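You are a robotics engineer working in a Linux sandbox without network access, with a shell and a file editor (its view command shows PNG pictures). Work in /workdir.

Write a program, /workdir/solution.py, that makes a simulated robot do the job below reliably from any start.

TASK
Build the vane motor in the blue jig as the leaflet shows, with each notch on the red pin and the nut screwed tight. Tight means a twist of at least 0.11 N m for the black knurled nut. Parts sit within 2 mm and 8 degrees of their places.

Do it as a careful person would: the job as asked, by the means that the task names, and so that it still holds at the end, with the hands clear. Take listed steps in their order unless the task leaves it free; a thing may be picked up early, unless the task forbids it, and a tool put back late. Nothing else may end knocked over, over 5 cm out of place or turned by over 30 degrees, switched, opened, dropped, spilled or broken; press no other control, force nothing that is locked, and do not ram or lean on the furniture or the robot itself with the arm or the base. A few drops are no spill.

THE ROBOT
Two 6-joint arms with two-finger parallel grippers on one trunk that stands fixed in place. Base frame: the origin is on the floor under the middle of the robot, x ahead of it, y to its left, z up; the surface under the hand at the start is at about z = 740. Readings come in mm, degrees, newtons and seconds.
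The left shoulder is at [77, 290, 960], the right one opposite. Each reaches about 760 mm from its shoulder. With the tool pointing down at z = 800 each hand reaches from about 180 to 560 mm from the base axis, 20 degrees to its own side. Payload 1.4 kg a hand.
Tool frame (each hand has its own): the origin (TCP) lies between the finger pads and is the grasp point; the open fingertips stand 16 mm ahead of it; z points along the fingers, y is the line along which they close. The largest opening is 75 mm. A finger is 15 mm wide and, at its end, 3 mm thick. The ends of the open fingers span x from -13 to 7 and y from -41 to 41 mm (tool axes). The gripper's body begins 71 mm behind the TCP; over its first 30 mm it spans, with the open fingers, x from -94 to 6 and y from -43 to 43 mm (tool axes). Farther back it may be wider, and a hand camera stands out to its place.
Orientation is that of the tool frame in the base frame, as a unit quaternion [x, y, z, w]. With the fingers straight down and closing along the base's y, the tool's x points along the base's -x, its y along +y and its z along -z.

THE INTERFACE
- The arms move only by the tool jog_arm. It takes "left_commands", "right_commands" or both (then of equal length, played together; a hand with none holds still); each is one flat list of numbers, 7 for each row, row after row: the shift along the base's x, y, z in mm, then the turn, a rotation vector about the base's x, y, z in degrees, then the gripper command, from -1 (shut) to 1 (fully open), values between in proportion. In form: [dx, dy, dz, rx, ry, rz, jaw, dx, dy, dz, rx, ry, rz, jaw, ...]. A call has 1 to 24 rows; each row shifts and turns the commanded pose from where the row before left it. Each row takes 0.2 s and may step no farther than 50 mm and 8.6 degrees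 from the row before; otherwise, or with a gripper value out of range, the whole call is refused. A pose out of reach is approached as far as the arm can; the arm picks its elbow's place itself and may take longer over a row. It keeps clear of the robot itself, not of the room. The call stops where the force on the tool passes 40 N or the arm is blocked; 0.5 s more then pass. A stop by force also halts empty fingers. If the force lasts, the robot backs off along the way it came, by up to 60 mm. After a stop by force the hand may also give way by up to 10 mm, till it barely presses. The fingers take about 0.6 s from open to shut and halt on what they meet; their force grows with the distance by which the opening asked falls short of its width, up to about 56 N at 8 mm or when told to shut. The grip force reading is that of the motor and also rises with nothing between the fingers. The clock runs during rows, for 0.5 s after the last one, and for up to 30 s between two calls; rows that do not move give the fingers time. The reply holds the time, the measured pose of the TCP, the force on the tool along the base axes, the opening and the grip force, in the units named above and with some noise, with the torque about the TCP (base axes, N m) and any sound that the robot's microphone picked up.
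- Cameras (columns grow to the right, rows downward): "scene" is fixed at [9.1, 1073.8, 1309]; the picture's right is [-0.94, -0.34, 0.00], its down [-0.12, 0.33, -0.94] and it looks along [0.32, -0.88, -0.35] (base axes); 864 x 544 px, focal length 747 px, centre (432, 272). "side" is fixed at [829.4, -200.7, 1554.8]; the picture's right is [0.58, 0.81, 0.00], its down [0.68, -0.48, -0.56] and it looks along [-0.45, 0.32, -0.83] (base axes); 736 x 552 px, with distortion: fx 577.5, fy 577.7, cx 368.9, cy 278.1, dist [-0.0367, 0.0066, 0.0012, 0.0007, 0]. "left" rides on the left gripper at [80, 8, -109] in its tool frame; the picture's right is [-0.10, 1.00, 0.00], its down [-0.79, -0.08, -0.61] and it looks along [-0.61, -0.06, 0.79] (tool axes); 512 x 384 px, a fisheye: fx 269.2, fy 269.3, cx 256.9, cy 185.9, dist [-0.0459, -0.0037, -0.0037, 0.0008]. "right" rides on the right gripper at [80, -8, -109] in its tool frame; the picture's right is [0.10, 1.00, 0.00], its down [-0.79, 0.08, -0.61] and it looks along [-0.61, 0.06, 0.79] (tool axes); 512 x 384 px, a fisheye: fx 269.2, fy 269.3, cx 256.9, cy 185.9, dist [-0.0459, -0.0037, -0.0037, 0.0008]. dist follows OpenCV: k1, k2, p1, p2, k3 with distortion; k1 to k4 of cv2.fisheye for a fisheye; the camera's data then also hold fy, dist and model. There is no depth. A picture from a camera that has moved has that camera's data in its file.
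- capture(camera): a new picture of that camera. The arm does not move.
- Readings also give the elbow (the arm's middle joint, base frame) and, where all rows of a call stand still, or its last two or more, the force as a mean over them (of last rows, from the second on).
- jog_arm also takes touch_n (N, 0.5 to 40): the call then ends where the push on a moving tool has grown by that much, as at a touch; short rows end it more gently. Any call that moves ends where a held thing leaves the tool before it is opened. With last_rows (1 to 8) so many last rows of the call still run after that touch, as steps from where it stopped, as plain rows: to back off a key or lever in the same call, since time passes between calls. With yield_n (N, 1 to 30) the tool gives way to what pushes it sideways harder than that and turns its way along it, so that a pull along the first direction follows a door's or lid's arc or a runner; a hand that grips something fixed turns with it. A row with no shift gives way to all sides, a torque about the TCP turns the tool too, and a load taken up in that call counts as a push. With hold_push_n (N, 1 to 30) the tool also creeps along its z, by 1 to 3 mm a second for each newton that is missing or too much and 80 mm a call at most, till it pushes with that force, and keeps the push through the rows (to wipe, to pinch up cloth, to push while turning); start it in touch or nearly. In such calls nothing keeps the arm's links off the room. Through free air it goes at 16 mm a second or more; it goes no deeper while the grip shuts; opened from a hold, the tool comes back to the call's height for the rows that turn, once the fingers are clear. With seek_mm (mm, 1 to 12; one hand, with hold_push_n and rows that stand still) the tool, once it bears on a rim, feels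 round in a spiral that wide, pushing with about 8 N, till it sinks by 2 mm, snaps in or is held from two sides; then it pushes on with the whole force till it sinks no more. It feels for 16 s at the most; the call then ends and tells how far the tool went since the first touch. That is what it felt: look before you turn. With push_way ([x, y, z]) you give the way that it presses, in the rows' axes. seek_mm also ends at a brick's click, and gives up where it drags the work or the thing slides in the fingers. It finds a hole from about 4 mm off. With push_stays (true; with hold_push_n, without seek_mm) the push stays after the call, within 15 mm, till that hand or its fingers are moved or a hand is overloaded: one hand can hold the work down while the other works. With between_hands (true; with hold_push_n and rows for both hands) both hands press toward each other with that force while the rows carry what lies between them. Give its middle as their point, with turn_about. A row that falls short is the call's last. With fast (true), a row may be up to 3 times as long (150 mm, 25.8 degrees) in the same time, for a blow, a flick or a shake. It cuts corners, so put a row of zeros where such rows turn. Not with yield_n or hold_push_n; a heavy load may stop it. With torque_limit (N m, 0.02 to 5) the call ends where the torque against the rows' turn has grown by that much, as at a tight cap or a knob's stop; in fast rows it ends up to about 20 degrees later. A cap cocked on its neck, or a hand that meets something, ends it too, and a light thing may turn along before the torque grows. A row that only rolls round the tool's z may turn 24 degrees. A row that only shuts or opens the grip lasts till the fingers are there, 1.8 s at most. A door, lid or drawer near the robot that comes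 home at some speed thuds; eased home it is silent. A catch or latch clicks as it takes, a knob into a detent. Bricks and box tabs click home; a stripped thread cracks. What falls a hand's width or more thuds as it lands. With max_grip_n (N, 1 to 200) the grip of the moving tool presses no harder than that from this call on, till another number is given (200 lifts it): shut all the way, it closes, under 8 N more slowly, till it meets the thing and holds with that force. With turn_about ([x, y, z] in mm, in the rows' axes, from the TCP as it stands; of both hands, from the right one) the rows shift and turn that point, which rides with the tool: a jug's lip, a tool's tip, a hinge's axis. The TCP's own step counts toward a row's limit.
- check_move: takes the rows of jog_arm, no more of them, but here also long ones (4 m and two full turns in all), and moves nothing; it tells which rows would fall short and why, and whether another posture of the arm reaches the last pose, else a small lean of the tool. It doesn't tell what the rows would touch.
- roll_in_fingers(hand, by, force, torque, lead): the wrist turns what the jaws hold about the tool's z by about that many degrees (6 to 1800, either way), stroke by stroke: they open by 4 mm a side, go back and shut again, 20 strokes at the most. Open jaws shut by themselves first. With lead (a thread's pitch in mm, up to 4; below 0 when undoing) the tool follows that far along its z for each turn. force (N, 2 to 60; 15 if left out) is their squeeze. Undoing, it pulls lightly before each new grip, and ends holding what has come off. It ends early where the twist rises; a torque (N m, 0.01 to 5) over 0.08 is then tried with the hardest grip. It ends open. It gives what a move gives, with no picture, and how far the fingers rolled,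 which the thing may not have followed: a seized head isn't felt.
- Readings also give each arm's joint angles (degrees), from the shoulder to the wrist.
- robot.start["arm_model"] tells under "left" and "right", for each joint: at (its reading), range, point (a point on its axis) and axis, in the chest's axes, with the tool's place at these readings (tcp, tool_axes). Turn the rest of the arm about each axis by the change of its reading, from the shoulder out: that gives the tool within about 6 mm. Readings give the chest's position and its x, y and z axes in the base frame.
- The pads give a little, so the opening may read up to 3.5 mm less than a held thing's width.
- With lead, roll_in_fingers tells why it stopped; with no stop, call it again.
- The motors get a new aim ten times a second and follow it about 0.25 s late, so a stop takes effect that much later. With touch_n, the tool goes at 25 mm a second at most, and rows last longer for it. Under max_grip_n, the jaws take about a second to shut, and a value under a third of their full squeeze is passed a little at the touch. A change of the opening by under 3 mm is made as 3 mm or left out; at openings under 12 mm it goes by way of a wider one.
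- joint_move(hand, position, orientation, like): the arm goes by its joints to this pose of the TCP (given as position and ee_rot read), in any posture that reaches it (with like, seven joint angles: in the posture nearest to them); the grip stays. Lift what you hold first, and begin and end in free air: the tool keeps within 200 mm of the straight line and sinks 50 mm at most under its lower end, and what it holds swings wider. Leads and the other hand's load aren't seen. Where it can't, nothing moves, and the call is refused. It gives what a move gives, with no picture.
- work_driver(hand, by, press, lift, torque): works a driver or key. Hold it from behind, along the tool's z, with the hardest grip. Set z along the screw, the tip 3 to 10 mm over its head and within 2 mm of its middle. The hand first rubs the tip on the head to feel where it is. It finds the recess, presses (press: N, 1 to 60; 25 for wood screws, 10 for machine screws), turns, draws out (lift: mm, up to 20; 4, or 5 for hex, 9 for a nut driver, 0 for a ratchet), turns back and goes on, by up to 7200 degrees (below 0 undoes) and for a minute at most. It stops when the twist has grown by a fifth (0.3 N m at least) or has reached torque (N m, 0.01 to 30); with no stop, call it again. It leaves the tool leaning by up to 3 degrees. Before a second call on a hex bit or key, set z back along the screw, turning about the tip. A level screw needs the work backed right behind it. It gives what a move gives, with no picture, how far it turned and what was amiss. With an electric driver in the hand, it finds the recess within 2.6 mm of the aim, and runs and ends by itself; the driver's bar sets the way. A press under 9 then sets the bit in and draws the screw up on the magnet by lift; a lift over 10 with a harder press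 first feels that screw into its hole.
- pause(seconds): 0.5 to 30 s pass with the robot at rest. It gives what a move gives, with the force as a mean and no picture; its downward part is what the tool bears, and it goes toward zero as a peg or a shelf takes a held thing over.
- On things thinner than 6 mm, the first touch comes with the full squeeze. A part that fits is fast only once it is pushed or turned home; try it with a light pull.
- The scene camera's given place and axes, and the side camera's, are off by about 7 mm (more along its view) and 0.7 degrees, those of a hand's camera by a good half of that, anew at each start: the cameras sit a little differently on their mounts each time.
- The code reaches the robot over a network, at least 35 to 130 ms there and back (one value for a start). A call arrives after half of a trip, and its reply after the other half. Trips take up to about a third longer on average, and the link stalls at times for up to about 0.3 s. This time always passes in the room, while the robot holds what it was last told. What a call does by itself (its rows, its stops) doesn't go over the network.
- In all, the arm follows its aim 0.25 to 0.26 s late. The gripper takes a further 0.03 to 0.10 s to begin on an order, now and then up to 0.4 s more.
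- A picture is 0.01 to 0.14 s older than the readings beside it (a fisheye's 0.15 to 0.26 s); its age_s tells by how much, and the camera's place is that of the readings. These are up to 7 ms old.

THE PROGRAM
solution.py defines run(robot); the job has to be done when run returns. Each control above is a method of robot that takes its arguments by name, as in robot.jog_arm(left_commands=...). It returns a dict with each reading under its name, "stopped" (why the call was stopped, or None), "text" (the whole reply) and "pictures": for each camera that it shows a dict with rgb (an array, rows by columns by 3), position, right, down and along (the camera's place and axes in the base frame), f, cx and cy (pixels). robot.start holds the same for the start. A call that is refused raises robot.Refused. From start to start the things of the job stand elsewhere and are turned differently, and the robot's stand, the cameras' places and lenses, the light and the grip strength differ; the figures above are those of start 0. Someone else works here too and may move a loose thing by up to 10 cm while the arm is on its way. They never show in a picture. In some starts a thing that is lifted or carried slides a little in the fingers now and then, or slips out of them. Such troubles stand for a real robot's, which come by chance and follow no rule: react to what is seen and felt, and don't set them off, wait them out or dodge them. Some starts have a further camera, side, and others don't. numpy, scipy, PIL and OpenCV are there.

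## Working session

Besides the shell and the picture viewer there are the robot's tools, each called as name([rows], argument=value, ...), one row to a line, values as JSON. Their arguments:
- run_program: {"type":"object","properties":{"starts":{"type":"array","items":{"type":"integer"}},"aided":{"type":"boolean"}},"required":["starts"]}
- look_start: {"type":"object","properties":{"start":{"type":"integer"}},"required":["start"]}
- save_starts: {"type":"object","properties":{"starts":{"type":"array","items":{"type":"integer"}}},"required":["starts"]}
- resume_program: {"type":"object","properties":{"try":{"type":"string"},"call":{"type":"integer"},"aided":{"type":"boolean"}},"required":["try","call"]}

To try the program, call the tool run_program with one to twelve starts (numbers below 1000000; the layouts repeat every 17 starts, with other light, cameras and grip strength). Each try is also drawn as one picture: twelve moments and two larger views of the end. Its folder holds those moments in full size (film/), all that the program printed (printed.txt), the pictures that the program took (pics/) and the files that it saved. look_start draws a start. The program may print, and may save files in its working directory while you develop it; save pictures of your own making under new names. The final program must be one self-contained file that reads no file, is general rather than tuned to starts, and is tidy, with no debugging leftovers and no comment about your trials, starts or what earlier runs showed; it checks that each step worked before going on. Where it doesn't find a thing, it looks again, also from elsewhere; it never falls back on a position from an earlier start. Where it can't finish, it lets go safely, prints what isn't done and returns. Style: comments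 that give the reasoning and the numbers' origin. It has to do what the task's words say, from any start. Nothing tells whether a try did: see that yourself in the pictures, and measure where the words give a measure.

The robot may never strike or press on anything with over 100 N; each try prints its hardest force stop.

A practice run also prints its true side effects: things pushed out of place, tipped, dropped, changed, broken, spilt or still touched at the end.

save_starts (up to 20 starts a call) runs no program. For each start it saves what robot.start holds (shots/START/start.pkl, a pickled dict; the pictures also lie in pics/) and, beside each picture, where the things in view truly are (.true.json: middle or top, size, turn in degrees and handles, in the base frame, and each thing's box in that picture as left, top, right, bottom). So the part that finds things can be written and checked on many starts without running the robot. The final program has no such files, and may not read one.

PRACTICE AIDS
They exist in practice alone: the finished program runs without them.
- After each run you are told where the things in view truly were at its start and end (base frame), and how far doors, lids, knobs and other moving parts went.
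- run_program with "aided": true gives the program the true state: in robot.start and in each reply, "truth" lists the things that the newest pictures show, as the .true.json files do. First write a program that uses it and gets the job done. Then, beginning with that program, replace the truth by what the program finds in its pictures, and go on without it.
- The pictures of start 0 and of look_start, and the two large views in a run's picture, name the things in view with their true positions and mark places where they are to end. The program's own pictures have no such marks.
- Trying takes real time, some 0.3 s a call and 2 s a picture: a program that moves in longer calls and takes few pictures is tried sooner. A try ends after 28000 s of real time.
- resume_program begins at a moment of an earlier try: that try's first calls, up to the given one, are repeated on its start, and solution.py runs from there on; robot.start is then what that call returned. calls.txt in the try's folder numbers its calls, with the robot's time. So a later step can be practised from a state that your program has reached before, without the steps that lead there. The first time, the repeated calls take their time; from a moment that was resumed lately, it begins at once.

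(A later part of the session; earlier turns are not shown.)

```bash
cd /workdir && sed -n 1,290p src/g_job.py
```

```text
# ---------------------------------------------------------------- taking a thing and seating it

def report(twist):  # DEBUG
    return (twist * [1, 1, 1, 57.3, 57.3, 57.3]).round(1)  # DEBUG


SIGHT = rotation([0, -np.arctan2(80, 125), 0])  # tool axes, turned so that z runs from the camera to the fingertips


class Hole:
    """Where round the believed place the way in may lie, given the spots that were tried in vain."""

    SPOTS = np.stack(np.meshgrid(*[np.arange(-3, 3.1, 0.25)] * 2), -1).reshape(-1, 2)

    def __init__(self, play):
        self.play, self.chance = play, np.exp(-0.5 * (self.SPOTS ** 2).sum(1))

    def missed(self, spot):
        self.chance *= 1 - 0.6 * np.exp(-0.5 * (((self.SPOTS - spot) / self.play) ** 2).sum(1))

    def likeliest(self):
        return self.SPOTS[self.chance.argmax()]


class Hand:
    """One arm's dealings with one thing."""

    def __init__(self, bench, way):
        self.bench, self.way, self.arm, self.thing = bench, way, way.arm, way.thing
        self.shape, self.part = way.grips.shape, way.grips.part
        self.held = self.gripped = inverse(way.hold)  # the thing in the tool frame: now, and at the grip
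        self.jig = bench.calibration.jig  # as this hand's newest picture shows it
        self.seat, self.touched = way.seat, False
        self.place = inverse(self.jig) @ way.seat.frame

    def holding(self):
        """The pads give, so the opening reads up to 3.5 mm under the width."""
        return self.arm.jaw == -1 and max(1.5, self.part.width - 4.5) < self.arm.opening < self.part.width + 2

    def hover(self):
        """Looks down on the thing from the safe height."""
        self.bench.call(self.arm)
        self.arm.set_jaw(self.part.span)
        frame = self.thing.frame
        self.arm.travel(raised(frame @ self.way.hold, max(30, SAFE - frame[2, 3] - self.part.tips)))
        if not self.bench.check_round(self.thing, self.arm.look()):
            self.thing.balked.append(heading(self.arm.tool()))
            raise Lost(f'the {self.shape.name} is not where it was')

    def feel_bench(self):
        """Finds a small thing's distance: it lies where the line of sight meets the bench that the tips touch."""
        arm = self.arm
        if arm.touch_down(raised(self.thing.frame @ self.way.hold, -self.part.tips)):
            picture = arm.look()
            level = min(carry(picture.tool, picture.fingers.corners(side))[:, 2].min() for side in (1, -1))
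            sight = self.thing.frame[:3, 3] - picture.camera[:3, 3]
            guess = pose(sight * (level - self.thing.frame[2, 3]) / sight[2]) @ self.thing.frame
            fit = best_fit(self.shape, search(self.shape, guess, picture, 4, 0.8) + [guess], picture,
                           spread([3, 3, 0.1], 0.3), blockers=self.bench.things(self.thing))
            print('   felt', fit.count, round(fit.support, 2), report(gap(self.thing.frame, fit.frame)), 'level', round(level, 1), arm.reply[arm.hand + '_ft_force'])  # DEBUG
            if fit.support > 0.5:
                self.bench.update(self.thing, fit.frame)

    def close_in(self):
        """Brings the open fingers round the thing, until they stand well for the grip.

        The fingers centre the thing between them, and the picture tells where it sits along
        them. But a thin part needs the right height, and a vane needs the right corner.
        """
        arm, part, goal = self.arm, self.part, self.thing.frame @ self.way.hold
        allowed = np.array([1.2, 2.5, 3.0] if self.shape is VANE else [2.0, 2.5, 1.2 if part.top - part.tips < 8 else 2.5])
        for attempt in range(7):
            miss = gap(goal, arm.tool())
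            along = miss[:3] @ upright(0, 0, 0, heading(arm.tool()))[:3, :3] + 1.5 * UP * (self.shape is VANE)
            print('   at', along.round(1), report(miss)[3:])  # DEBUG
            if (np.abs(along) < allowed * (1 + attempt / 5)).all():
                return
            if attempt > 0 and along[2] > 6:
                break
            if np.abs(along[:2]).max() < 4 and abs(along[2]) < allowed[2]:
                arm.peck(goal, TIPS.mean(0), 0, False)
            else:
                arm.drop_in(goal)
        self.thing.balked.append(heading(goal))
        raise Trouble(f'the fingers do not get round the {self.shape.name}')

    def take(self):
        arm, part, hold = self.arm, self.part, self.way.hold
        arm.span = part.span
        arm.set_jaw(part.wide)
        arm.travel(raised(self.thing.frame @ hold, part.top - part.tips + 11))
        before, picture = self.thing.frame, arm.look()
        there = self.bench.check(self.thing, picture, 10)
        if self.thing.strayed and self.shape in (NUT, UPTURNED[NUT]):
            self.bench.check_nut(self.thing, picture)
        if self.thing.shape is not self.shape or abs(yaw_of(inverse(before) @ self.thing.frame)) > 20:
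            raise Trouble(f'the {self.shape.name} is turned otherwise than it seemed from above')
        if not there:
            raise Lost(f'the {self.shape.name} is not where it was')
        if part.small and self.thing.frame[2, 3] < TABLE + 10:
            self.feel_bench()
            arm.drop_in(self.thing.frame @ hold)
        else:
            arm.line(self.thing.frame @ hold, 50)
        self.close_in()
        arm.grip(0)
        arm.play(max_grip_n=200)
        print('   gripped', arm.opening, arm.reply[arm.hand + '_finger_force'])  # DEBUG
        picture = arm.look()
        if not self.holding():
            self.thing.balked.append(heading(picture.tool))
            raise Lost(f'the fingers shut without the {self.shape.name}')
        if self.thing.slot is not None:
            self.bench.check(self.thing, picture, 4)
        self.gripped = inverse(picture.tool) @ self.thing.frame
        self.gripped[1, 3] = 0
        self.see_held(picture, [(pose(SIGHT[:, 0] * x), 0.05) for x in (-3, -1.5, 1.5, 3)], 0)
        if self.shape in PLATES:
            frame = picture.tool @ self.held
            self.held = inverse(picture.tool) @ to_notch(frame, picture, frame)
        self.gripped = self.held
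        self.thing.slot, self.thing.balked, arm.load, arm.span = None, [], part.weight, 75

    def see_held(self, picture, changes, strictness):
        """Measures how the thing sits in the fingers: as at the grip, or after one of the changes.

        The smaller the thing, the less one picture tells about its distance, so there each fit
        keeps to its guess. A change has to earn its handicap in support, and each millimetre
        by which a guess needs correcting counts against it by the strictness.
        """
        if not self.holding():
            raise Lost(f'the {self.shape.name} is not in the fingers')
        doubt, axes = spread([1.2, 0.5, self.part.width / 100], [1, 1.5, 1.5]), picture.tool[:3, :3] @ SIGHT
        self.held, least, samples = self.gripped, 0, 0
        for change, handicap in [(np.eye(4), 0), *changes] * (self.shape is not VANE):  # a vane hardly shows
            guess = picture.tool @ change @ self.gripped
            fit = Fit(self.shape, guess, [picture], doubt, axes)
            samples = samples or fit.count + 5  # a guess gains nothing by hiding the edges that speak against it
            merit = min(fit.support, fit.found.sum() / samples) - handicap - strictness * abs(gap(guess, fit.frame)[:3] @ axes[:, 0])
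            if handicap == 0 or merit > least and fit.support > 0.5: print('   held', fit.count, round(fit.support, 2), report(gap(self.gripped, inverse(picture.tool) @ fit.frame)), 'total', report(gap(inverse(self.way.hold), inverse(picture.tool) @ fit.frame)), 'anew' * (handicap > 0), round(merit, 2))  # DEBUG
            if merit > least and fit.support > 0.5:
                self.held, least = inverse(picture.tool) @ fit.frame, merit
            if handicap == 0 and merit > 0.75:
                break
        LOG.notes.append(('held', len(LOG.log), self.shape.name, inverse(picture.camera) @ picture.tool @ self.held, inverse(picture.camera) @ picture.tool @ self.gripped))  # DEBUG

    def see_jig(self, picture, span=0):
        """Fits the jig, so that the arm's remaining errors drop out of the place of the seat."""
        blockers = self.bench.stack(self.jig) + [Thing(self.shape, picture.tool @ self.held)] * self.holding()
        guesses = [self.jig] + (search(JIG, self.jig, picture, span, 1.5) if span else [])
        fit = best_fit(JIG, guesses, picture, spread(3, 0.7), blockers=blockers, reach=6)
        print('   jig', fit.count, round(fit.support, 2), report(gap(self.jig, fit.frame)), 'tilt', round(tilt_of(fit.frame), 2))  # DEBUG
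        LOG.notes.append(('jig', len(LOG.log), 'jig', inverse(picture.camera) @ fit.frame))  # DEBUG
        if fit.support > 0.5:
            self.jig = fit.frame
        if self.shape is VANE:  # the rotor has some play in its socket
            rotor = self.bench.built[2]
            blockers = [thing for thing in blockers if thing.shape is not ROTOR]
            fit = Fit(ROTOR, self.jig @ rotor.frame, [picture], spread([0.7, 0.7, 0.3], [0.2, 0.2, 4]), blockers=blockers)
            print('   rotor', fit.count, round(fit.support, 2), report(gap(self.jig @ rotor.frame, fit.frame)))  # DEBUG
            if fit.support > 0.6:
                frame = inverse(self.jig) @ fit.frame
                frame = upright(*np.clip(frame[:2, 3], -0.8, 0.8), rotor.frame[2, 3], yaw_of(frame))
                self.place, rotor.frame = frame @ inverse(rotor.frame) @ self.place, frame

    def see(self, span=0):
        """The thing may slide toward the fingertips, and once it has met something, swing between the pads."""
        picture, middle = self.arm.look(), pose(TIPS.mean(0))
        slides = [(pose(UP * slide), 0.05) for slide in (2, 4, 6)]
        swings = [(moved(middle, np.radians([0, 0, 0, 0, swing, 0])) @ inverse(middle), 0.15)
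                  for swing in (-20, -12, -6, 6, 12, 20) if self.touched]
        self.see_held(picture, slides + swings, 0.2)
        self.see_jig(picture, span)
        drift = self.way.hold @ self.held
        if tilt_of(drift) > 10 or (self.part.period and abs(yaw_of(drift)) > 15):
            raise Trouble(f'the {self.shape.name} sits askew in the fingers')

    def target(self, rise, spot=(0, 0)):
        """The tool's pose that holds the thing this far over its seat."""
        return self.jig @ raised(self.place, rise) @ pose((*spot, 0)) @ inverse(self.held)

    def miss(self):
        """How far the thing is from its seat, as a twist in the seat's axes."""
        return gap(np.eye(4), inverse(self.jig @ self.place) @ self.arm.tool() @ self.held)

    def approach(self):
        """Looks from well over the jig, and comes down to the gate; the aim is set right before anything is near."""
        arm, seat = self.arm, self.seat
        arm.travel(self.target(seat.clear + 16), self.part.tips)
        self.see(8)
        arm.follow([arm.reaching(self.target(rise)) for rise in sorted({seat.gate + 5, seat.clear + 5})[::-1]], 60)
        self.see()

    def press(self, ledge):
        """Follows the thing down for as long as it sinks, and returns the height at which it stops."""
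        while max(0.5, self.seat.aim + 2.5) < (rise := self.miss()[2]) < ledge - 1:
            ledge = rise
            self.arm.line(self.target(max(rise - 14, self.seat.aim)), 40, False)
            print('  lower', report(self.miss()), self.arm.reply[self.arm.hand + '_ft_force'])  # DEBUG
        return rise

    def insert(self):
        """Pecks at the gate until the thing goes in, and so on at every later ledge, until it is seated."""
        arm, seat = self.arm, self.seat
        self.approach()
        ledge, hole, blocked = seat.gate, Hole(seat.play), False
        for attempt in range(24):
            miss, spot = self.miss(), hole.likeliest()
            askew = np.hypot(*(miss[:2] - spot)) > 3.5 or np.degrees(np.hypot(*miss[3:5])) > (3 if self.shape is VANE else 1.5) + attempt / 8
            print('  over', round(ledge, 1), report(miss), spot, 'askew' * int(askew), 'high' * int(miss[2] > seat.gate + 11))  # DEBUG
            if miss[2] > seat.gate + 11:  # it has come down on the end of the thread
                self.approach()
                continue
            if askew:
                arm.drop_in(self.target(ledge + 4, spot))
            else:
                lift = blocked or miss[2] < ledge + 1.5
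                arm.peck(self.target(ledge, spot), self.held[:3, 3], min(8, ledge - seat.aim), lift)
                self.touched = True
                print('  peck', report(self.miss()), arm.reply[arm.hand + '_ft_force'])  # DEBUG
                if (rise := self.press(ledge)) < ledge - 2.5:
                    ledge, hole = rise, Hole(seat.play)
            blocked = not askew
            self.see()
            # The fingers may be what stops it: a thing that stays a little high, but right
            # over its seat, is let go in the end, and the look afterward decides.
            miss = self.miss()
            if miss[2] < seat.loose + 1.5 * (attempt > 5 and np.hypot(*miss[:2]) < 0.8):
                return
            if blocked:
                hole.missed(miss[:2])
        raise Trouble(f'the {self.shape.name} does not go in')

    def set_down(self, seat):
        """Stands the thing on the bench, going down until it no longer follows."""
        self.place = inverse(self.jig) @ seat.frame
        self.arm.travel(self.target(12), 35)  # of all things the rotor hangs lowest
        self.arm.touch_down(self.target(0))
        print('  set down', report(gap(self.jig @ self.place, self.arm.tool() @ self.held)), self.arm.reply[self.arm.hand + '_ft_force'], np.degrees(self.arm.joints).round())  # DEBUG
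        self.let_go(self.part.wide)

    def put_aside(self):
        """Stands the thing at the free place that this grip reaches best."""
        grips, obstacles = self.way.grips, self.bench.obstacles(self.thing)
        tables = [(grips.taking(stop, obstacles)[self.way.grip[0]], stop) for stop in self.bench.stops(self.thing)]
        costs, stop = min(tables, key=lambda pair: pair[0].min())
        self.set_down(Seat(stop @ upright(0, 0, 0, (costs.argmin() - self.way.grip[1]) * grips.step)))

    def let_go(self, opening):
        """Opens the fingers and draws them straight up, clear of the thing."""
        arm = self.arm
        self.thing.frame = arm.tool() @ self.held
        self.bench.update(self.thing, self.thing.frame)
        arm.load = 0
        arm.grip(opening)
        arm.line(raised(arm.tool(), max(25, self.shape.high[2] - self.part.tips + 10)), 60)
        arm.grip(75)
        arm.play()

    def lies_home(self, picture):
        """Whether a picture shows the part in its seat. If it shows it higher up, that place is kept."""
        home, blockers = self.jig @ self.place, [Thing(JIG, self.jig), *self.bench.stack(self.jig)]
        if self.shape is VANE:  # its edges are lost in the slot's, but its red top is plain
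            top = carry(home, [[x, y, 23.6] for x in range(-4, 5, 2) for y in (-1, 0, 1)])
            red = picture.red(top) & picture.in_view(top, blockers)
            print('  placed', red.sum(), round(red.mean(), 2), report(np.zeros(6)), [(t['centre'], t['yaw'], t['tilt']) for t in LOG.log[-1][2].get('truth', []) if 'vane' in t['name'] and t['centre'][2] > 770])  # DEBUG
            LOG.notes.append(('placed', len(LOG.log), 'vane'))  # DEBUG
            return red.sum() >= 4
        fit = best_fit(self.shape, [raised(home, rise) for rise in (0, 2, 4, 7)], picture,
                       spread([0.7, 0.7, 1.5], [2, 2, 4]), blockers=blockers)
        print('  placed', fit.count, round(fit.support, 2), report(gap(home, fit.frame)), [(t['centre'], t['yaw'], t['tilt']) for t in LOG.log[-1][2].get('truth', []) if t['name'].split()[-1] in self.shape.name and t['centre'][2] > 760])  # DEBUG
        LOG.notes.append(('placed', len(LOG.log), self.shape.name, inverse(picture.camera) @ fit.frame))  # DEBUG
        if fit.support < 0.5:
            return False
        if self.shape is NUT:  # the bearing has much its outline; only the nut is a third as bright as the plate
            top, plate = (picture.colours(carry(fit.frame, hoop(*circle)))[:, 0] for circle in ((9, 16), (24, -11)))
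            if np.median(top) > 0.42 * np.percentile(plate, 75):
                return False
        self.bench.update(self.thing, fit.frame)
        if self.shape is ROTOR:  # its square has some play in the socket
            self.place = self.place @ upright(0, 0, 0, yaw_of(inverse(home) @ fit.frame))
        return gap(home, fit.frame)[2] < 2

    def verify(self):
        """Looks whether the part lies home, if need be from more sides; if so it counts as built in."""
        for view in [None, *self.bench.views_of(self.arm, self.jig @ self.place, 3)]:
            if view is not None:
                self.arm.travel(view)
            picture = self.arm.look()
            self.see_jig(picture, 0 if view is None else 8)
```

```bash
cd /workdir && sed -n 290,600p src/g_job.py
```

```text
            self.see_jig(picture, 0 if view is None else 8)
            if self.lies_home(picture):
                self.bench.loose.remove(self.thing)
                self.bench.built.append(Thing(self.shape, upright(*self.place[:3, 3], yaw_of(self.place))))
                return
        raise Trouble(f'the {self.shape.name} does not lie home')


class Spanner(Hand):
    """Screws the nut down in strokes, as far round as an arm can go without letting go."""

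    TRAVEL, PITCH = 8, 1.25  # from where the nut catches down to the bearing, and of the thread
    OPENING = 50
    # The robot's stop goes by the torque beyond its own friction, so 0.16 N m pass the 0.11 asked.
    # At this squeeze the pads slip near 0.27 N m, which keeps a late stop from harming the thread.
    TORQUE, SQUEEZE = 0.16, 40

    def __init__(self, bench):
        grips, frame = Grips(bench.arms, NUT), raised(bench.calibration.jig @ bench.built.pop().frame, -self.TRAVEL)
        grip, sweep = grips.longest_turn(frame, (0, self.TRAVEL), self.OPENING, bench.obstacles())
        super().__init__(bench, Way(Thing(NUT, frame), grips, grip, Seat(frame)))
        self.sweep, self.rise = min(sweep - YAW_STEP, 200), self.TRAVEL
        self.idle = [0.1]  # torque readings of strokes that ran free: the wrist's own friction
        print('== spanner call', LOG.base + len(LOG.log), self.arm.hand, grips.kinds[grip[0]][1:], 'cost 0 sweep', self.sweep)  # DEBUG
        if self.sweep < 40:
            raise Trouble('no arm can turn the nut')

    def arc(self, end, rise):
        """Joint waypoints round the shaft, to this many degrees clockwise from the start of a stroke."""
        start = wrapped(-yaw_of(inverse(self.jig @ self.place) @ self.arm.tool() @ self.held) - 100) + 100
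        return [self.arm.reaching(self.jig @ self.place @ upright(0, 0, rise, -angle) @ self.way.hold)
                for angle in np.linspace(start, end, int(abs(end - start) / 10) + 2)[1:]]

    def measure(self):
        """Finds how high the nut still stands, and brings the open fingers round it."""
        picture = self.arm.look()
        self.see_jig(picture, 6)
        seat = self.jig @ self.place
        fit = best_fit(NUT, [raised(seat, self.rise + change) for change in (0, -2, 2)], picture, spread([0.4, 0.4, 3], 0.3))
        if fit.support > 0.45:
            self.rise = np.clip(gap(seat, fit.frame)[2], 0, self.TRAVEL)
        print('  nut', fit.count, round(fit.support, 2), round(gap(seat, fit.frame)[2], 1), 'hand', report(self.miss()), [(t['centre'][2], t['yaw']) for t in LOG.log[-1][2].get('truth', []) if 'nut' in t['name']])  # DEBUG
        for _ in range(3):
            if np.abs(self.miss()[:3] - UP * self.rise).max() > 2.5:
                self.arm.drop_in(self.target(self.rise))

    def stroke(self, degrees, speed):
        """Grips, turns, lets go and turns back; tells whether the nut resisted."""
        arm = self.arm
        arm.grip(0)
        arm.play(max_grip_n=self.SQUEEZE)
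        if not self.holding():
            raise Trouble('the fingers shut without the nut')
        self.rise = max(0, self.rise - degrees / 360 * self.PITCH)
        stop = arm.follow(self.arc(degrees, self.rise - 1), speed, False, torque_limit=self.TORQUE)
        # The robot may miss a twist that rises within a row; then the reading at the end shows it.
        twist = arm.reply[arm.hand + '_ft_torque'][2]
        resisted = 'torque' in stop or 'left the tool' in stop or twist > np.median(self.idle) + self.TORQUE
        self.idle += [twist] * (not stop and not resisted)
        resisted &= self.holding()  # fingers that have slid off the top tell nothing
        print('   stroke', degrees, report(self.miss()), arm.reply[arm.hand + '_ft_force'], twist, arm.opening, arm.reply[arm.hand + '_finger_force'], stop[:90] or None)  # DEBUG
        arm.grip(self.OPENING)
        arm.play()
        arm.follow(self.arc(0, self.rise))
        return resisted

    def tighten(self):
        """The nut is tight when it is seen down on the bearing and resists two strokes in a row.

        Pads that slip fast over the knurl may show little torque, so near the end every
        other stroke is a short, slow one.
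        """
        self.bench.call(self.arm)
        self.arm.set_jaw(self.OPENING)
        self.arm.travel(self.target(self.rise + 10))
        self.see_jig(self.arm.look(), 8)
        self.arm.line(self.target(self.rise), 50)
        resisted, short = 0, False
        for _ in range(int(self.TRAVEL / self.PITCH * 360 / self.sweep) + 24):
            self.measure()
            if resisted > 1 and self.rise < 2:
                return
            if resisted > 3:
                raise Trouble(f'the nut jams {self.rise:.0f} mm over the bearing')
            short = resisted > 0 or (self.rise < 1.2 and not short)
            resisted = resisted + 1 if self.stroke(*((30, 20) if short else (self.sweep, 160))) else 0
        raise Trouble('the nut does not get tight')


# ---------------------------------------------------------------- the job

def stacked(height, clear, gate, loose=1.5):
    """A seat on the jig's axis, from heights over the bench."""
    return Seat(upright(0, 0, height), clear - height, gate - height, loose)


# The leaflet's order. The posts end at 67, the rotor's body at 57.5, its shaft at 70.5, its thread
# at 84. The fingers cannot follow the upper bearing into its pocket, nor a vane into its slot:
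# those are let go once they are guided, and slide the rest of the way.
STEPS = [(BEARING, stacked(21, 67, 24, 1.6)), (LOWER_PLATE, stacked(24, 67, 67)), (ROTOR, stacked(8, 34, 34)),
         (CYLINDER, stacked(34, 84, 67)), *[(VANE, Seat(None, 23.3, 23.3, 19.5, 17, (1.0, 0.5)))] * 4,
         (UPPER_PLATE, stacked(58, 84, 70.5)), (BEARING, stacked(63, 84, 70.5, 5)), (NUT, stacked(79, 84, 84, 2.5))]
PATIENCE = 12  # mishaps in one job, after which it is given up


class Job:
    def __init__(self, robot):
        self.arms = [Arm(robot, hand) for hand in ('left', 'right')]
        self.bench = Bench(self.arms)
        self.hand, self.spanner, self.failures = None, None, 0

    def seats(self, shape, seat):
        """The places that are still open for this shape."""
        jig = self.bench.calibration.jig
        if isinstance(shape, Fallen):  # it is first righted on the bench, and taken anew from there
            thing = next(thing for thing in self.bench.loose if thing.shape is shape)
            return [Seat(stop @ upright(0, 0, 0, yaw) @ shape.swung) for stop in self.bench.stops(thing) for yaw in (0, 180)]
        if shape is not VANE:
            return [seat.at(jig @ seat.frame)]
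        slots = [self.bench.built[2].frame @ upright(0, 0, 26.2, yaw) @ pose((14.7, 0, 0)) for yaw in range(0, 360, 90)]
        return [seat.at(jig @ slot) for slot in slots if all(apart(slot, part.frame) > 7 for part in self.bench.built)]

    def plan(self, shape, seat):
        """The next move: straight into the jig, or if that is too awkward, to a stop on the bench."""
        bench, grips, seats = self.bench, Grips(self.arms, shape), self.seats(shape, seat)
        things = [thing for thing in bench.loose if thing.shape is shape]
        things = [thing for thing in things if apart(thing.frame, bench.calibration.jig) < 45] or things
        taking = [grips.taking(thing.frame, bench.obstacles(thing), thing.balked) for thing in things]
        putting = [grips.putting(seat, bench.obstacles(things[0])) for seat in seats]
        ways = [[grips.best_way(thing, seat, take, put, grips.turns()) for seat, put in zip(seats, putting)]
                for thing, take in zip(things, taking)]
        # The vanes are paired with the slots so that none is left with a slot that it cannot reach.
        count = min(len(things), len(seats))
        pairings = [list(zip(some, others)) for some in itertools.combinations(range(len(things)), count)
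                    for others in itertools.permutations(range(len(seats)), count)]
        pairs = min(pairings, key=lambda pairs: sum(min(ways[t][s].cost, 20) for t, s in pairs))
        t, s = min(pairs, key=lambda pair: ways[pair[0]][pair[1]].cost)
        best = self.relay(ways[t][s], putting[s] if shape is VANE else np.min(putting, axis=0))
        if best.cost == np.inf and self.arms[0].bend > 15:
            for arm in self.arms:  # better a shaky arm than none
                arm.bend -= 7
            return self.plan(shape, seat)
        if best.cost == np.inf:
            raise Trouble(f'no arm can bring the {shape.name} to the jig')
        return best

    def relay(self, best, putting):
        """The way to a stop on the bench that is better than this straight one, or else this one."""
        thing, grips, obstacles = best.thing, best.grips, self.bench.obstacles(best.thing)
        options = [grips, Grips(self.arms, FALLEN, ENDWISE)] if thing.shape is FALLEN else [grips]
        taking = [option.taking(thing.frame, obstacles, thing.balked) for option in options]
        if best.cost > np.min(taking) + putting.min() + 3:
            for stop in self.bench.stops(thing):
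                stopping = [option.taking(stop, obstacles) for option in options]
                onward = grips.onward(stopping[0], putting)
                ways = [option.by_way_of(thing, Seat(stop), take, put, onward)
                        for option, take, put in zip(options, taking, stopping)]
                best = min(best, *ways, key=lambda way: way.cost)
        return best

    def move(self, shape, seat):
        """Makes one move; the plan is made anew if the close look shows things otherwise."""
        for _ in range(3):
            shape = next(thing.shape for thing in self.bench.loose if thing.shape.name == shape.name)
            way = self.plan(shape, seat)
            print('==', shape.name + ' off its foot' * isinstance(shape, Fallen), 'call', LOG.base + len(LOG.log), way.arm.hand, way.grips.kinds[way.grip[0]][1:], 'endwise' * (way.grips.part is ENDWISE), 'cost', round(way.cost, 1), 'at', way.thing.frame[:2, 3].round(), 'to', way.seat.frame[:3, 3].round(), 'yaws', [round(heading(f @ way.hold)) for f in (way.thing.frame, way.seat.frame)])  # DEBUG
            self.hand = hand = Hand(self.bench, way)
            hand.hover()
            costs = way.grips.taking(way.thing.frame, self.bench.obstacles(way.thing), way.thing.balked)
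            if way.thing.shape is shape and costs[way.grip] < way.taking + 0.8:
                break
        hand.take()
        if way.seat.gate == 0:
            return hand.set_down(way.seat)
        checkpoint(self)  # DEBUG
        hand.insert()
        hand.let_go(hand.part.ajar)
        hand.verify()

    def tighten(self):
        self.hand = self.spanner
        self.hand.tighten()

    def free_hand(self):
        """Takes the working hand up, and stands what it still holds on the bench."""
        hand = self.hand
        hand.arm.span = 75
        if hand is self.spanner or not hand.holding():
            hand.arm.load = 0
            if hand.arm.jaw == -1:
                hand.arm.grip(hand.part.ajar)
            hand.arm.line(raised(hand.arm.tool(), 30), 60, False)
        else:
            hand.put_aside()

    def recover(self, trouble):
        """Puts things right for another try of the step that went wrong."""
        self.failures += 1
        if self.hand is None or self.failures > PATIENCE:
            raise trouble
        print(f'Trying again, because {trouble}.')
        print('!!', trouble)  # DEBUG
        try:
            self.free_hand()
        except Trouble as further:
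            return self.recover(further)
        if isinstance(trouble, Lost) and self.hand is not self.spanner:
            self.bench.seek(self.hand.thing)

    def attempt(self, step, *arguments):
        """Tries one step and tells whether it worked."""
        checkpoint(self)  # DEBUG
        self.hand = None
        try:
            step(*arguments)
        except Trouble as trouble:
            self.recover(trouble)
            return False
        return True

    def build(self):
        self.bench.survey()
        while len(self.bench.built) < len(STEPS):
            if self.spanner: break  # DEBUG
            self.attempt(self.move, *STEPS[len(self.bench.built)])
        if self.spanner: self.bench.built.append(Thing(NUT, raised(self.spanner.place, 8)))  # DEBUG
        self.spanner = Spanner(self.bench)
        while not self.attempt(self.tighten):
            pass
        self.hand = None

    def left_to_do(self):
        parts = [] if self.spanner else [shape.name for shape, _ in STEPS[len(self.bench.built):]]
        return ', '.join([f'fit the {name}' for name in parts] + ['tighten the nut'])

    def withdraw(self):
        """Stands down whatever is still held, and takes both hands away from the work."""
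        if self.hand is not None:
            self.free_hand()
        for arm in self.arms:
            self.bench.park(arm)


def run(robot):
    job = Job(robot) if not RESUME else resumed(robot)
    try:
        job.build()
    except Trouble as trouble:
        print(f'Not done: {job.left_to_do()}. Stopped because {trouble}.')
    try:
        job.withdraw()
    except Trouble as trouble:
        print(f'Not done: take the hands away. Stopped because {trouble}.')
```

```bash
cd /workdir && cat build.py dev/wrap.py dev/off.py dev/mk.sh dev/ed.py; ls dev | tr '\n' ' '; ls
```

```text
"""build.py [final | RUN CALL] [extra=file]: joins src/*.py into solution.py"""
import sys,glob,base64,zlib,re
args=[a for a in sys.argv[1:] if '=' not in a]; extra=[a.split('=')[1] for a in sys.argv[1:] if a.startswith('extra=')]
s=''.join(open(f).read() for f in sorted(glob.glob('src/*.py')))
if args==['final']:
    s=''.join(l for l in s.splitlines(True) if not l.rstrip().endswith('# DEBUG')).replace(' if not RESUME else resumed(robot)','')
    s=re.sub(r'\n{4,}','\n\n\n',s)
else:
    s=s.replace('print(','_say(').replace("_say(f'Not done","_tell(f'Not done")
    s+='\nRESUME=%r\n'%((int(args[1]),base64.b64encode(zlib.compress(open(f'runs/{args[0]}/ck_{args[1]}.pkl','rb').read()))) if args else None,)
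    s+="_F=[]\ndef _say(*a,**k):\n    if not _F: _F.append(open('trace.txt','w'))\n    print(*a,file=_F[0],flush=True,**k)\ndef _tell(*a): _say(*a); print(*a)\n"
    s+=''.join(open(f).read().replace('print(','_say(') for f in extra)+open('dev/wrap.py').read()
open('solution.py','w').write(s); compile(s,'solution.py','exec')


# ======== practice wrapper ========
import pickle as _pk, traceback as _tb, time as _time, io as _io
np.set_printoptions(suppress=True,linewidth=200)
class _Log:
    def __init__(s,robot): s.r=robot; s.start=robot.start; s.Refused=robot.Refused; s.log=[]; s.notes=[]; s.base=0; s.start0=robot.start
    def __getattr__(s,name):
        f=getattr(s.r,name)
        def g(**k):
            r=f(**k); s.log.append((name,k,r)); return r
        return g
def _named(): return {k:v for k,v in globals().items() if isinstance(v,Shape) or (isinstance(v,type) and v.__module__==Shape.__module__)}
class _P(_pk.Pickler):
    def persistent_id(s,o):
        if o is LOG: return 'LOG'
        if isinstance(o,(Shape,type)): return next((k for k,v in _named().items() if v is o),None)
    def reducer_override(s,o):
        import copyreg
        if type(o) in _named().values() and not isinstance(o,Shape): return (copyreg._reconstructor,(type(o),object,None),o.__dict__)
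        return NotImplemented
class _U(_pk.Unpickler):
    def persistent_load(s,k): return globals()[k]
def checkpoint(job):
    with open('ck_%d.pkl'%(LOG.base+len(LOG.log)),'wb') as f: _P(f).dump((job,LOG.start0))
def resumed(robot):
    import base64,zlib
    job,LOG.start0=_U(_io.BytesIO(zlib.decompress(base64.b64decode(RESUME[1])))).load(); LOG.base=RESUME[0]
    return job
_run=run
def run(robot):
    global LOG
    LOG=_Log(robot); t=_time.process_time()
    LOG.start0={k:({c:{a:b for a,b in p.items() if a!='rgb'} for c,p in v.items()} if k=='pictures' else v) for k,v in robot.start.items()}
    try: _run(LOG)
    except BaseException: _tb.print_exc()
    print('calls',len(LOG.log),'cpu %.0f'%(_time.process_time()-t))
    _pk.dump((LOG.start0,LOG.log,LOG.notes),open('log.pkl','wb'))
import pickle,time,sys,glob,re
for f in sorted(glob.glob('/workdir/src/*.py')): exec(compile(open(f).read(),f,'exec'))
np.set_printoptions(precision=2,suppress=True,linewidth=200)
def load(run):
    st,log,notes=pickle.load(open(f'/workdir/runs/{run}/log.pkl','rb'))
    class R: start=st
    arms=[Arm(R,h) for h in('left','right')]; pics=[]
    for i,(name,k,r) in enumerate(log):
        if name=='capture':
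            A=arms[k['camera']=='right']; p=Picture(A,r['pictures'][A.hand]); p.call=i+1; pics.append(p)
        elif 'left_position' in r:
            for A in arms: A.note(r)
    return st,log,notes,arms,pics
def draw(p,items,centre=None,half=90,scale=4,gamma=.7):
    if centre is None: x0,y0,x1,y1=0,0,512,280
    else:
        u=p.project(np.array(centre,float)[None])[0]; x0=int(np.clip(u[0]-half,0,512-2*half)); y0=int(np.clip(u[1]-half,0,384-2*half)); x1,y1=x0+2*half,y0+2*half
    im=cv2.resize(((p.rgb[y0:y1,x0:x1]/255)**gamma*255).astype(np.uint8),None,fx=scale,fy=scale,interpolation=cv2.INTER_CUBIC)
    for k,(sh,fr,*bl) in enumerate(items):
        P=usable_edges(sh,fr,p,bl[0] if bl else ())[0]
        for u in p.project(carry(fr,P))[::2]: cv2.circle(im,tuple(int(v) for v in np.round((u-[x0,y0]+.5)*scale-.5)),1,[(255,0,255),(0,255,0),(255,255,0)][k%3],-1)
    return im
def save(ims,cols,name='/workdir/pics/f.png'):
    ims=list(ims)
    while len(ims)%cols: ims.append(ims[0]*0)
    cv2.imwrite(name,np.vstack([np.hstack(ims[i:i+cols]) for i in range(0,len(ims),cols)])[...,::-1])
import io
def ck(run,n):
    n=max(c for c in (int(re.findall(r'ck_(\d+)',f)[0]) for f in glob.glob(f'/workdir/runs/{run}/ck_*')) if c<=n)
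    class U(pickle.Unpickler):
        def persistent_load(s,k): return globals().get(k)
    return U(open(f'/workdir/runs/{run}/ck_{n}.pkl','rb')).load()[0]
def pictures_of(run,job,first=0,last=10**6):
    st,log,notes=pickle.load(open(f'/workdir/runs/{run}/log.pkl','rb')); pics={}
    for i,(name,k,r) in enumerate(log):
        if name=='capture':
            if first<=i+1<=last: A=job.arms[k['camera']=='right']; pics[i+1]=Picture(A,r['pictures'][A.hand]); pics[i+1].truth=r.get('truth')
        elif 'left_position' in r and i<last:
            for A in job.arms: A.note(r)
    return log,notes,pics
def scatter(x,y,title,xr,yr,c=None,size=(400,330)):
    im=np.full((size[1],size[0],3),255,np.uint8); P=lambda a,b:(int((a-xr[0])/(xr[1]-xr[0])*size[0]),int((yr[1]-b)/(yr[1]-yr[0])*size[1]))
    for v in np.arange(np.ceil(xr[0]),xr[1]): cv2.line(im,P(v,yr[0]),P(v,yr[1]),(220,)*3 if v else (120,)*3)
    for v in np.arange(np.ceil(yr[0]*2)/2,yr[1],.5): cv2.line(im,P(xr[0],v),P(xr[1],v),(220,)*3 if v else (120,)*3)
    for i,(a,b) in enumerate(zip(x,y)):
        t=0.5 if c is None else float(np.clip(c[i],0,1)); cv2.circle(im,P(a,b),2,(int(255*t),int(160*(1-abs(2*t-1))),int(255*(1-t))),-1)
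    cv2.putText(im,title,(4,14),0,.5,(0,0,0),1); cv2.rectangle(im,(0,0),(size[0]-1,size[1]-1),(0,0,0)); return im
SURVEYS={s:glob.glob(f'/workdir/runs/01[56]_start{102+s}')[0].split('/')[-1] for s in range(17)}
def things_of(truths):
    T={}
    for tr in truths:
        for t in (tr or []): T[(t['name'],round(t['centre'][0]/6),round(t['centre'][1]/6))]=t
    out=[]
    for (n,*_),t in T.items():
        c=t['centre']
        sh={'ball bearing':BEARING,'black knurled nut':NUT,'bronze end plate':LOWER_PLATE if t.get('tilt',0)>90 else UPPER_PLATE,'dark motor cylinder':CYLINDER,'slotted rotor':ROTOR,'fibre vane':VANE,'nylon parts holder':HOLDER}.get(n)
        if sh and not any(o.shape is sh and np.hypot(*(o.frame[:2,3]-c[:2]))<5 for o in out): out.append(Thing(sh,upright(c[0],c[1],744 if sh is VANE else 740,t['yaw']+(-90 if sh is HOLDER else 180))@pose((-29*(sh is HOLDER),0,0))))
    return out
def surveyed(s):
    run=SURVEYS[s]; st,log,notes=pickle.load(open(f'/workdir/runs/{run}/log.pkl','rb')); job=ck(run,len(log)); b=job.bench
    b.holder=b.loose[0]; P=np.concatenate([carry(t.frame,t.shape.points) for t in b.things()]); b.corners=np.array([P.min(0),P.max(0)])
    for t in b.loose:
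        if not hasattr(t,'slot'): t.slot=None
        t.balked=[]
    for a in job.arms: a.bend=29
    b.edge=b.calibration.jig[1,3]+178; job.spanner=None; job.failures=0
    return job
class _L:
    log=[]; notes=[]; base=0
LOG=_L
def drawfit(p,shape,frame,box=(0,0,512,280),scale=3,blockers=(),gamma=.8):
    x0,y0,x1,y1=box
    im=cv2.resize(((p.rgb[y0:y1,x0:x1]/255)**gamma*255).astype(np.uint8),None,fx=scale,fy=scale,interpolation=cv2.INTER_CUBIC)
    P,T,S=usable_edges(shape,frame,p,blockers); px,n,_=p.across(carry(frame,P),T@frame[:3,:3].T); off,st=p.nearest_edges(px,n,3)
    c=lambda u:tuple(int(v) for v in np.round((u-[x0,y0]+.5)*scale-.5))
    for u,nn,o,s in zip(px,n,off,st):
        if s>0: cv2.line(im,c(u),c(u+nn*o*3),(0,0,255),1)
        cv2.circle(im,c(u),1,(0,200,0) if s>0 and abs(o)<.8 else (255,0,255),-1)
    return im
#!/bin/bash
# mk.sh "args1" "args2" ...
export OMP_NUM_THREADS=1 OPENBLAS_NUM_THREADS=1
i=0; for a in "$@"; do i=$((i+1)); echo "timeout 560 python3 -u /workdir/dev/mock.py $a > /tmp/m$i.txt 2>&1"; done | xargs -P2 -I{} bash -c "{}"
i=0; for a in "$@"; do i=$((i+1)); echo "#### $a"; grep -A40 Traceback /tmp/m$i.txt | grep -v MOCK | tail -7; grep -E '^==|MOCK|Not done|^!!' /tmp/m$i.txt | cut -c1-${W:-60} | sed 's/ call 1//; s/ at \[.*//' ; done
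def sub(path, old, new):
    path='/workdir/src/'+[f for f in __import__('os').listdir('/workdir/src') if f.startswith(path)][0]
    s=open(path).read()
    assert s.count(old)==1, (path, old[:70], s.count(old))
    open(path,'w').write(s.replace(old,new))
def between(path, first, last, new):
    """replaces from `first` up to (not including) `last`"""
    path='/workdir/src/'+[f for f in __import__('os').listdir('/workdir/src') if f.startswith(path)][0]
    s=open(path).read(); assert s.count(first)==1,(first,s.count(first)); a=s.index(first); b=s.index(last,a+1) if last else len(s)
    open(path,'w').write(s[:a]+new+s[b:])
acc.py calls.py dims.pkl ed.py eng.py exp1.py exp2.py exp3.py expbase.py fallen.pkl g_s0.pkl g_s5.pkl geo.py geoW.pkl kin.py layouts.pkl mk.sh mock.py moves.py notch.pkl notched.pkl off.py ov.py p1.py p2.py p3.py p4.py p5.py plan.py sfm.py sfm_s0.pkl sfm_s5.pkl slides.py st.py sum.py t1.py t10.py t11.py t12.py t13.py t14.py t15.py t16.py t17.py t18.py t2.py t20.py t21.py t22.py t23.py t24.py t25.py t26.py t27.py t28.py t29.py t3.py t30.py t31.py t32.py t33.py t34.py t35.py t36.py t37.py t38.py t39.py t4.py t40.py t41.py t42.py t43.py t44.py t45.py t46.py t47.py t48.py t49.py t5.py t50.py t51.py t52.py t53.py t54.py t55.py t56.py t57.py t58.py t59.py t6.py t60.py t61.py t62.py t63.py t64.py t7.py t70.py t71.py t72.py t73.py t74.py t75.py t76.py t8.py t80.py t81.py t82.py t83.py t84.py t9.py v1.py wrap.py x1.py x2.py x3.py x4.py x5.py x6.py x7.py x8.py x9.py NOTES.md
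build.py
crops.py
dev
lay.py
mont.py
old
pics
runs
shots
solution.py
src
src_bak10
src_bak11
src_bak12
src_bak13
src_bak14
src_bak15
src_bak6
src_bak7
src_bak8
src_bak9
start0
```

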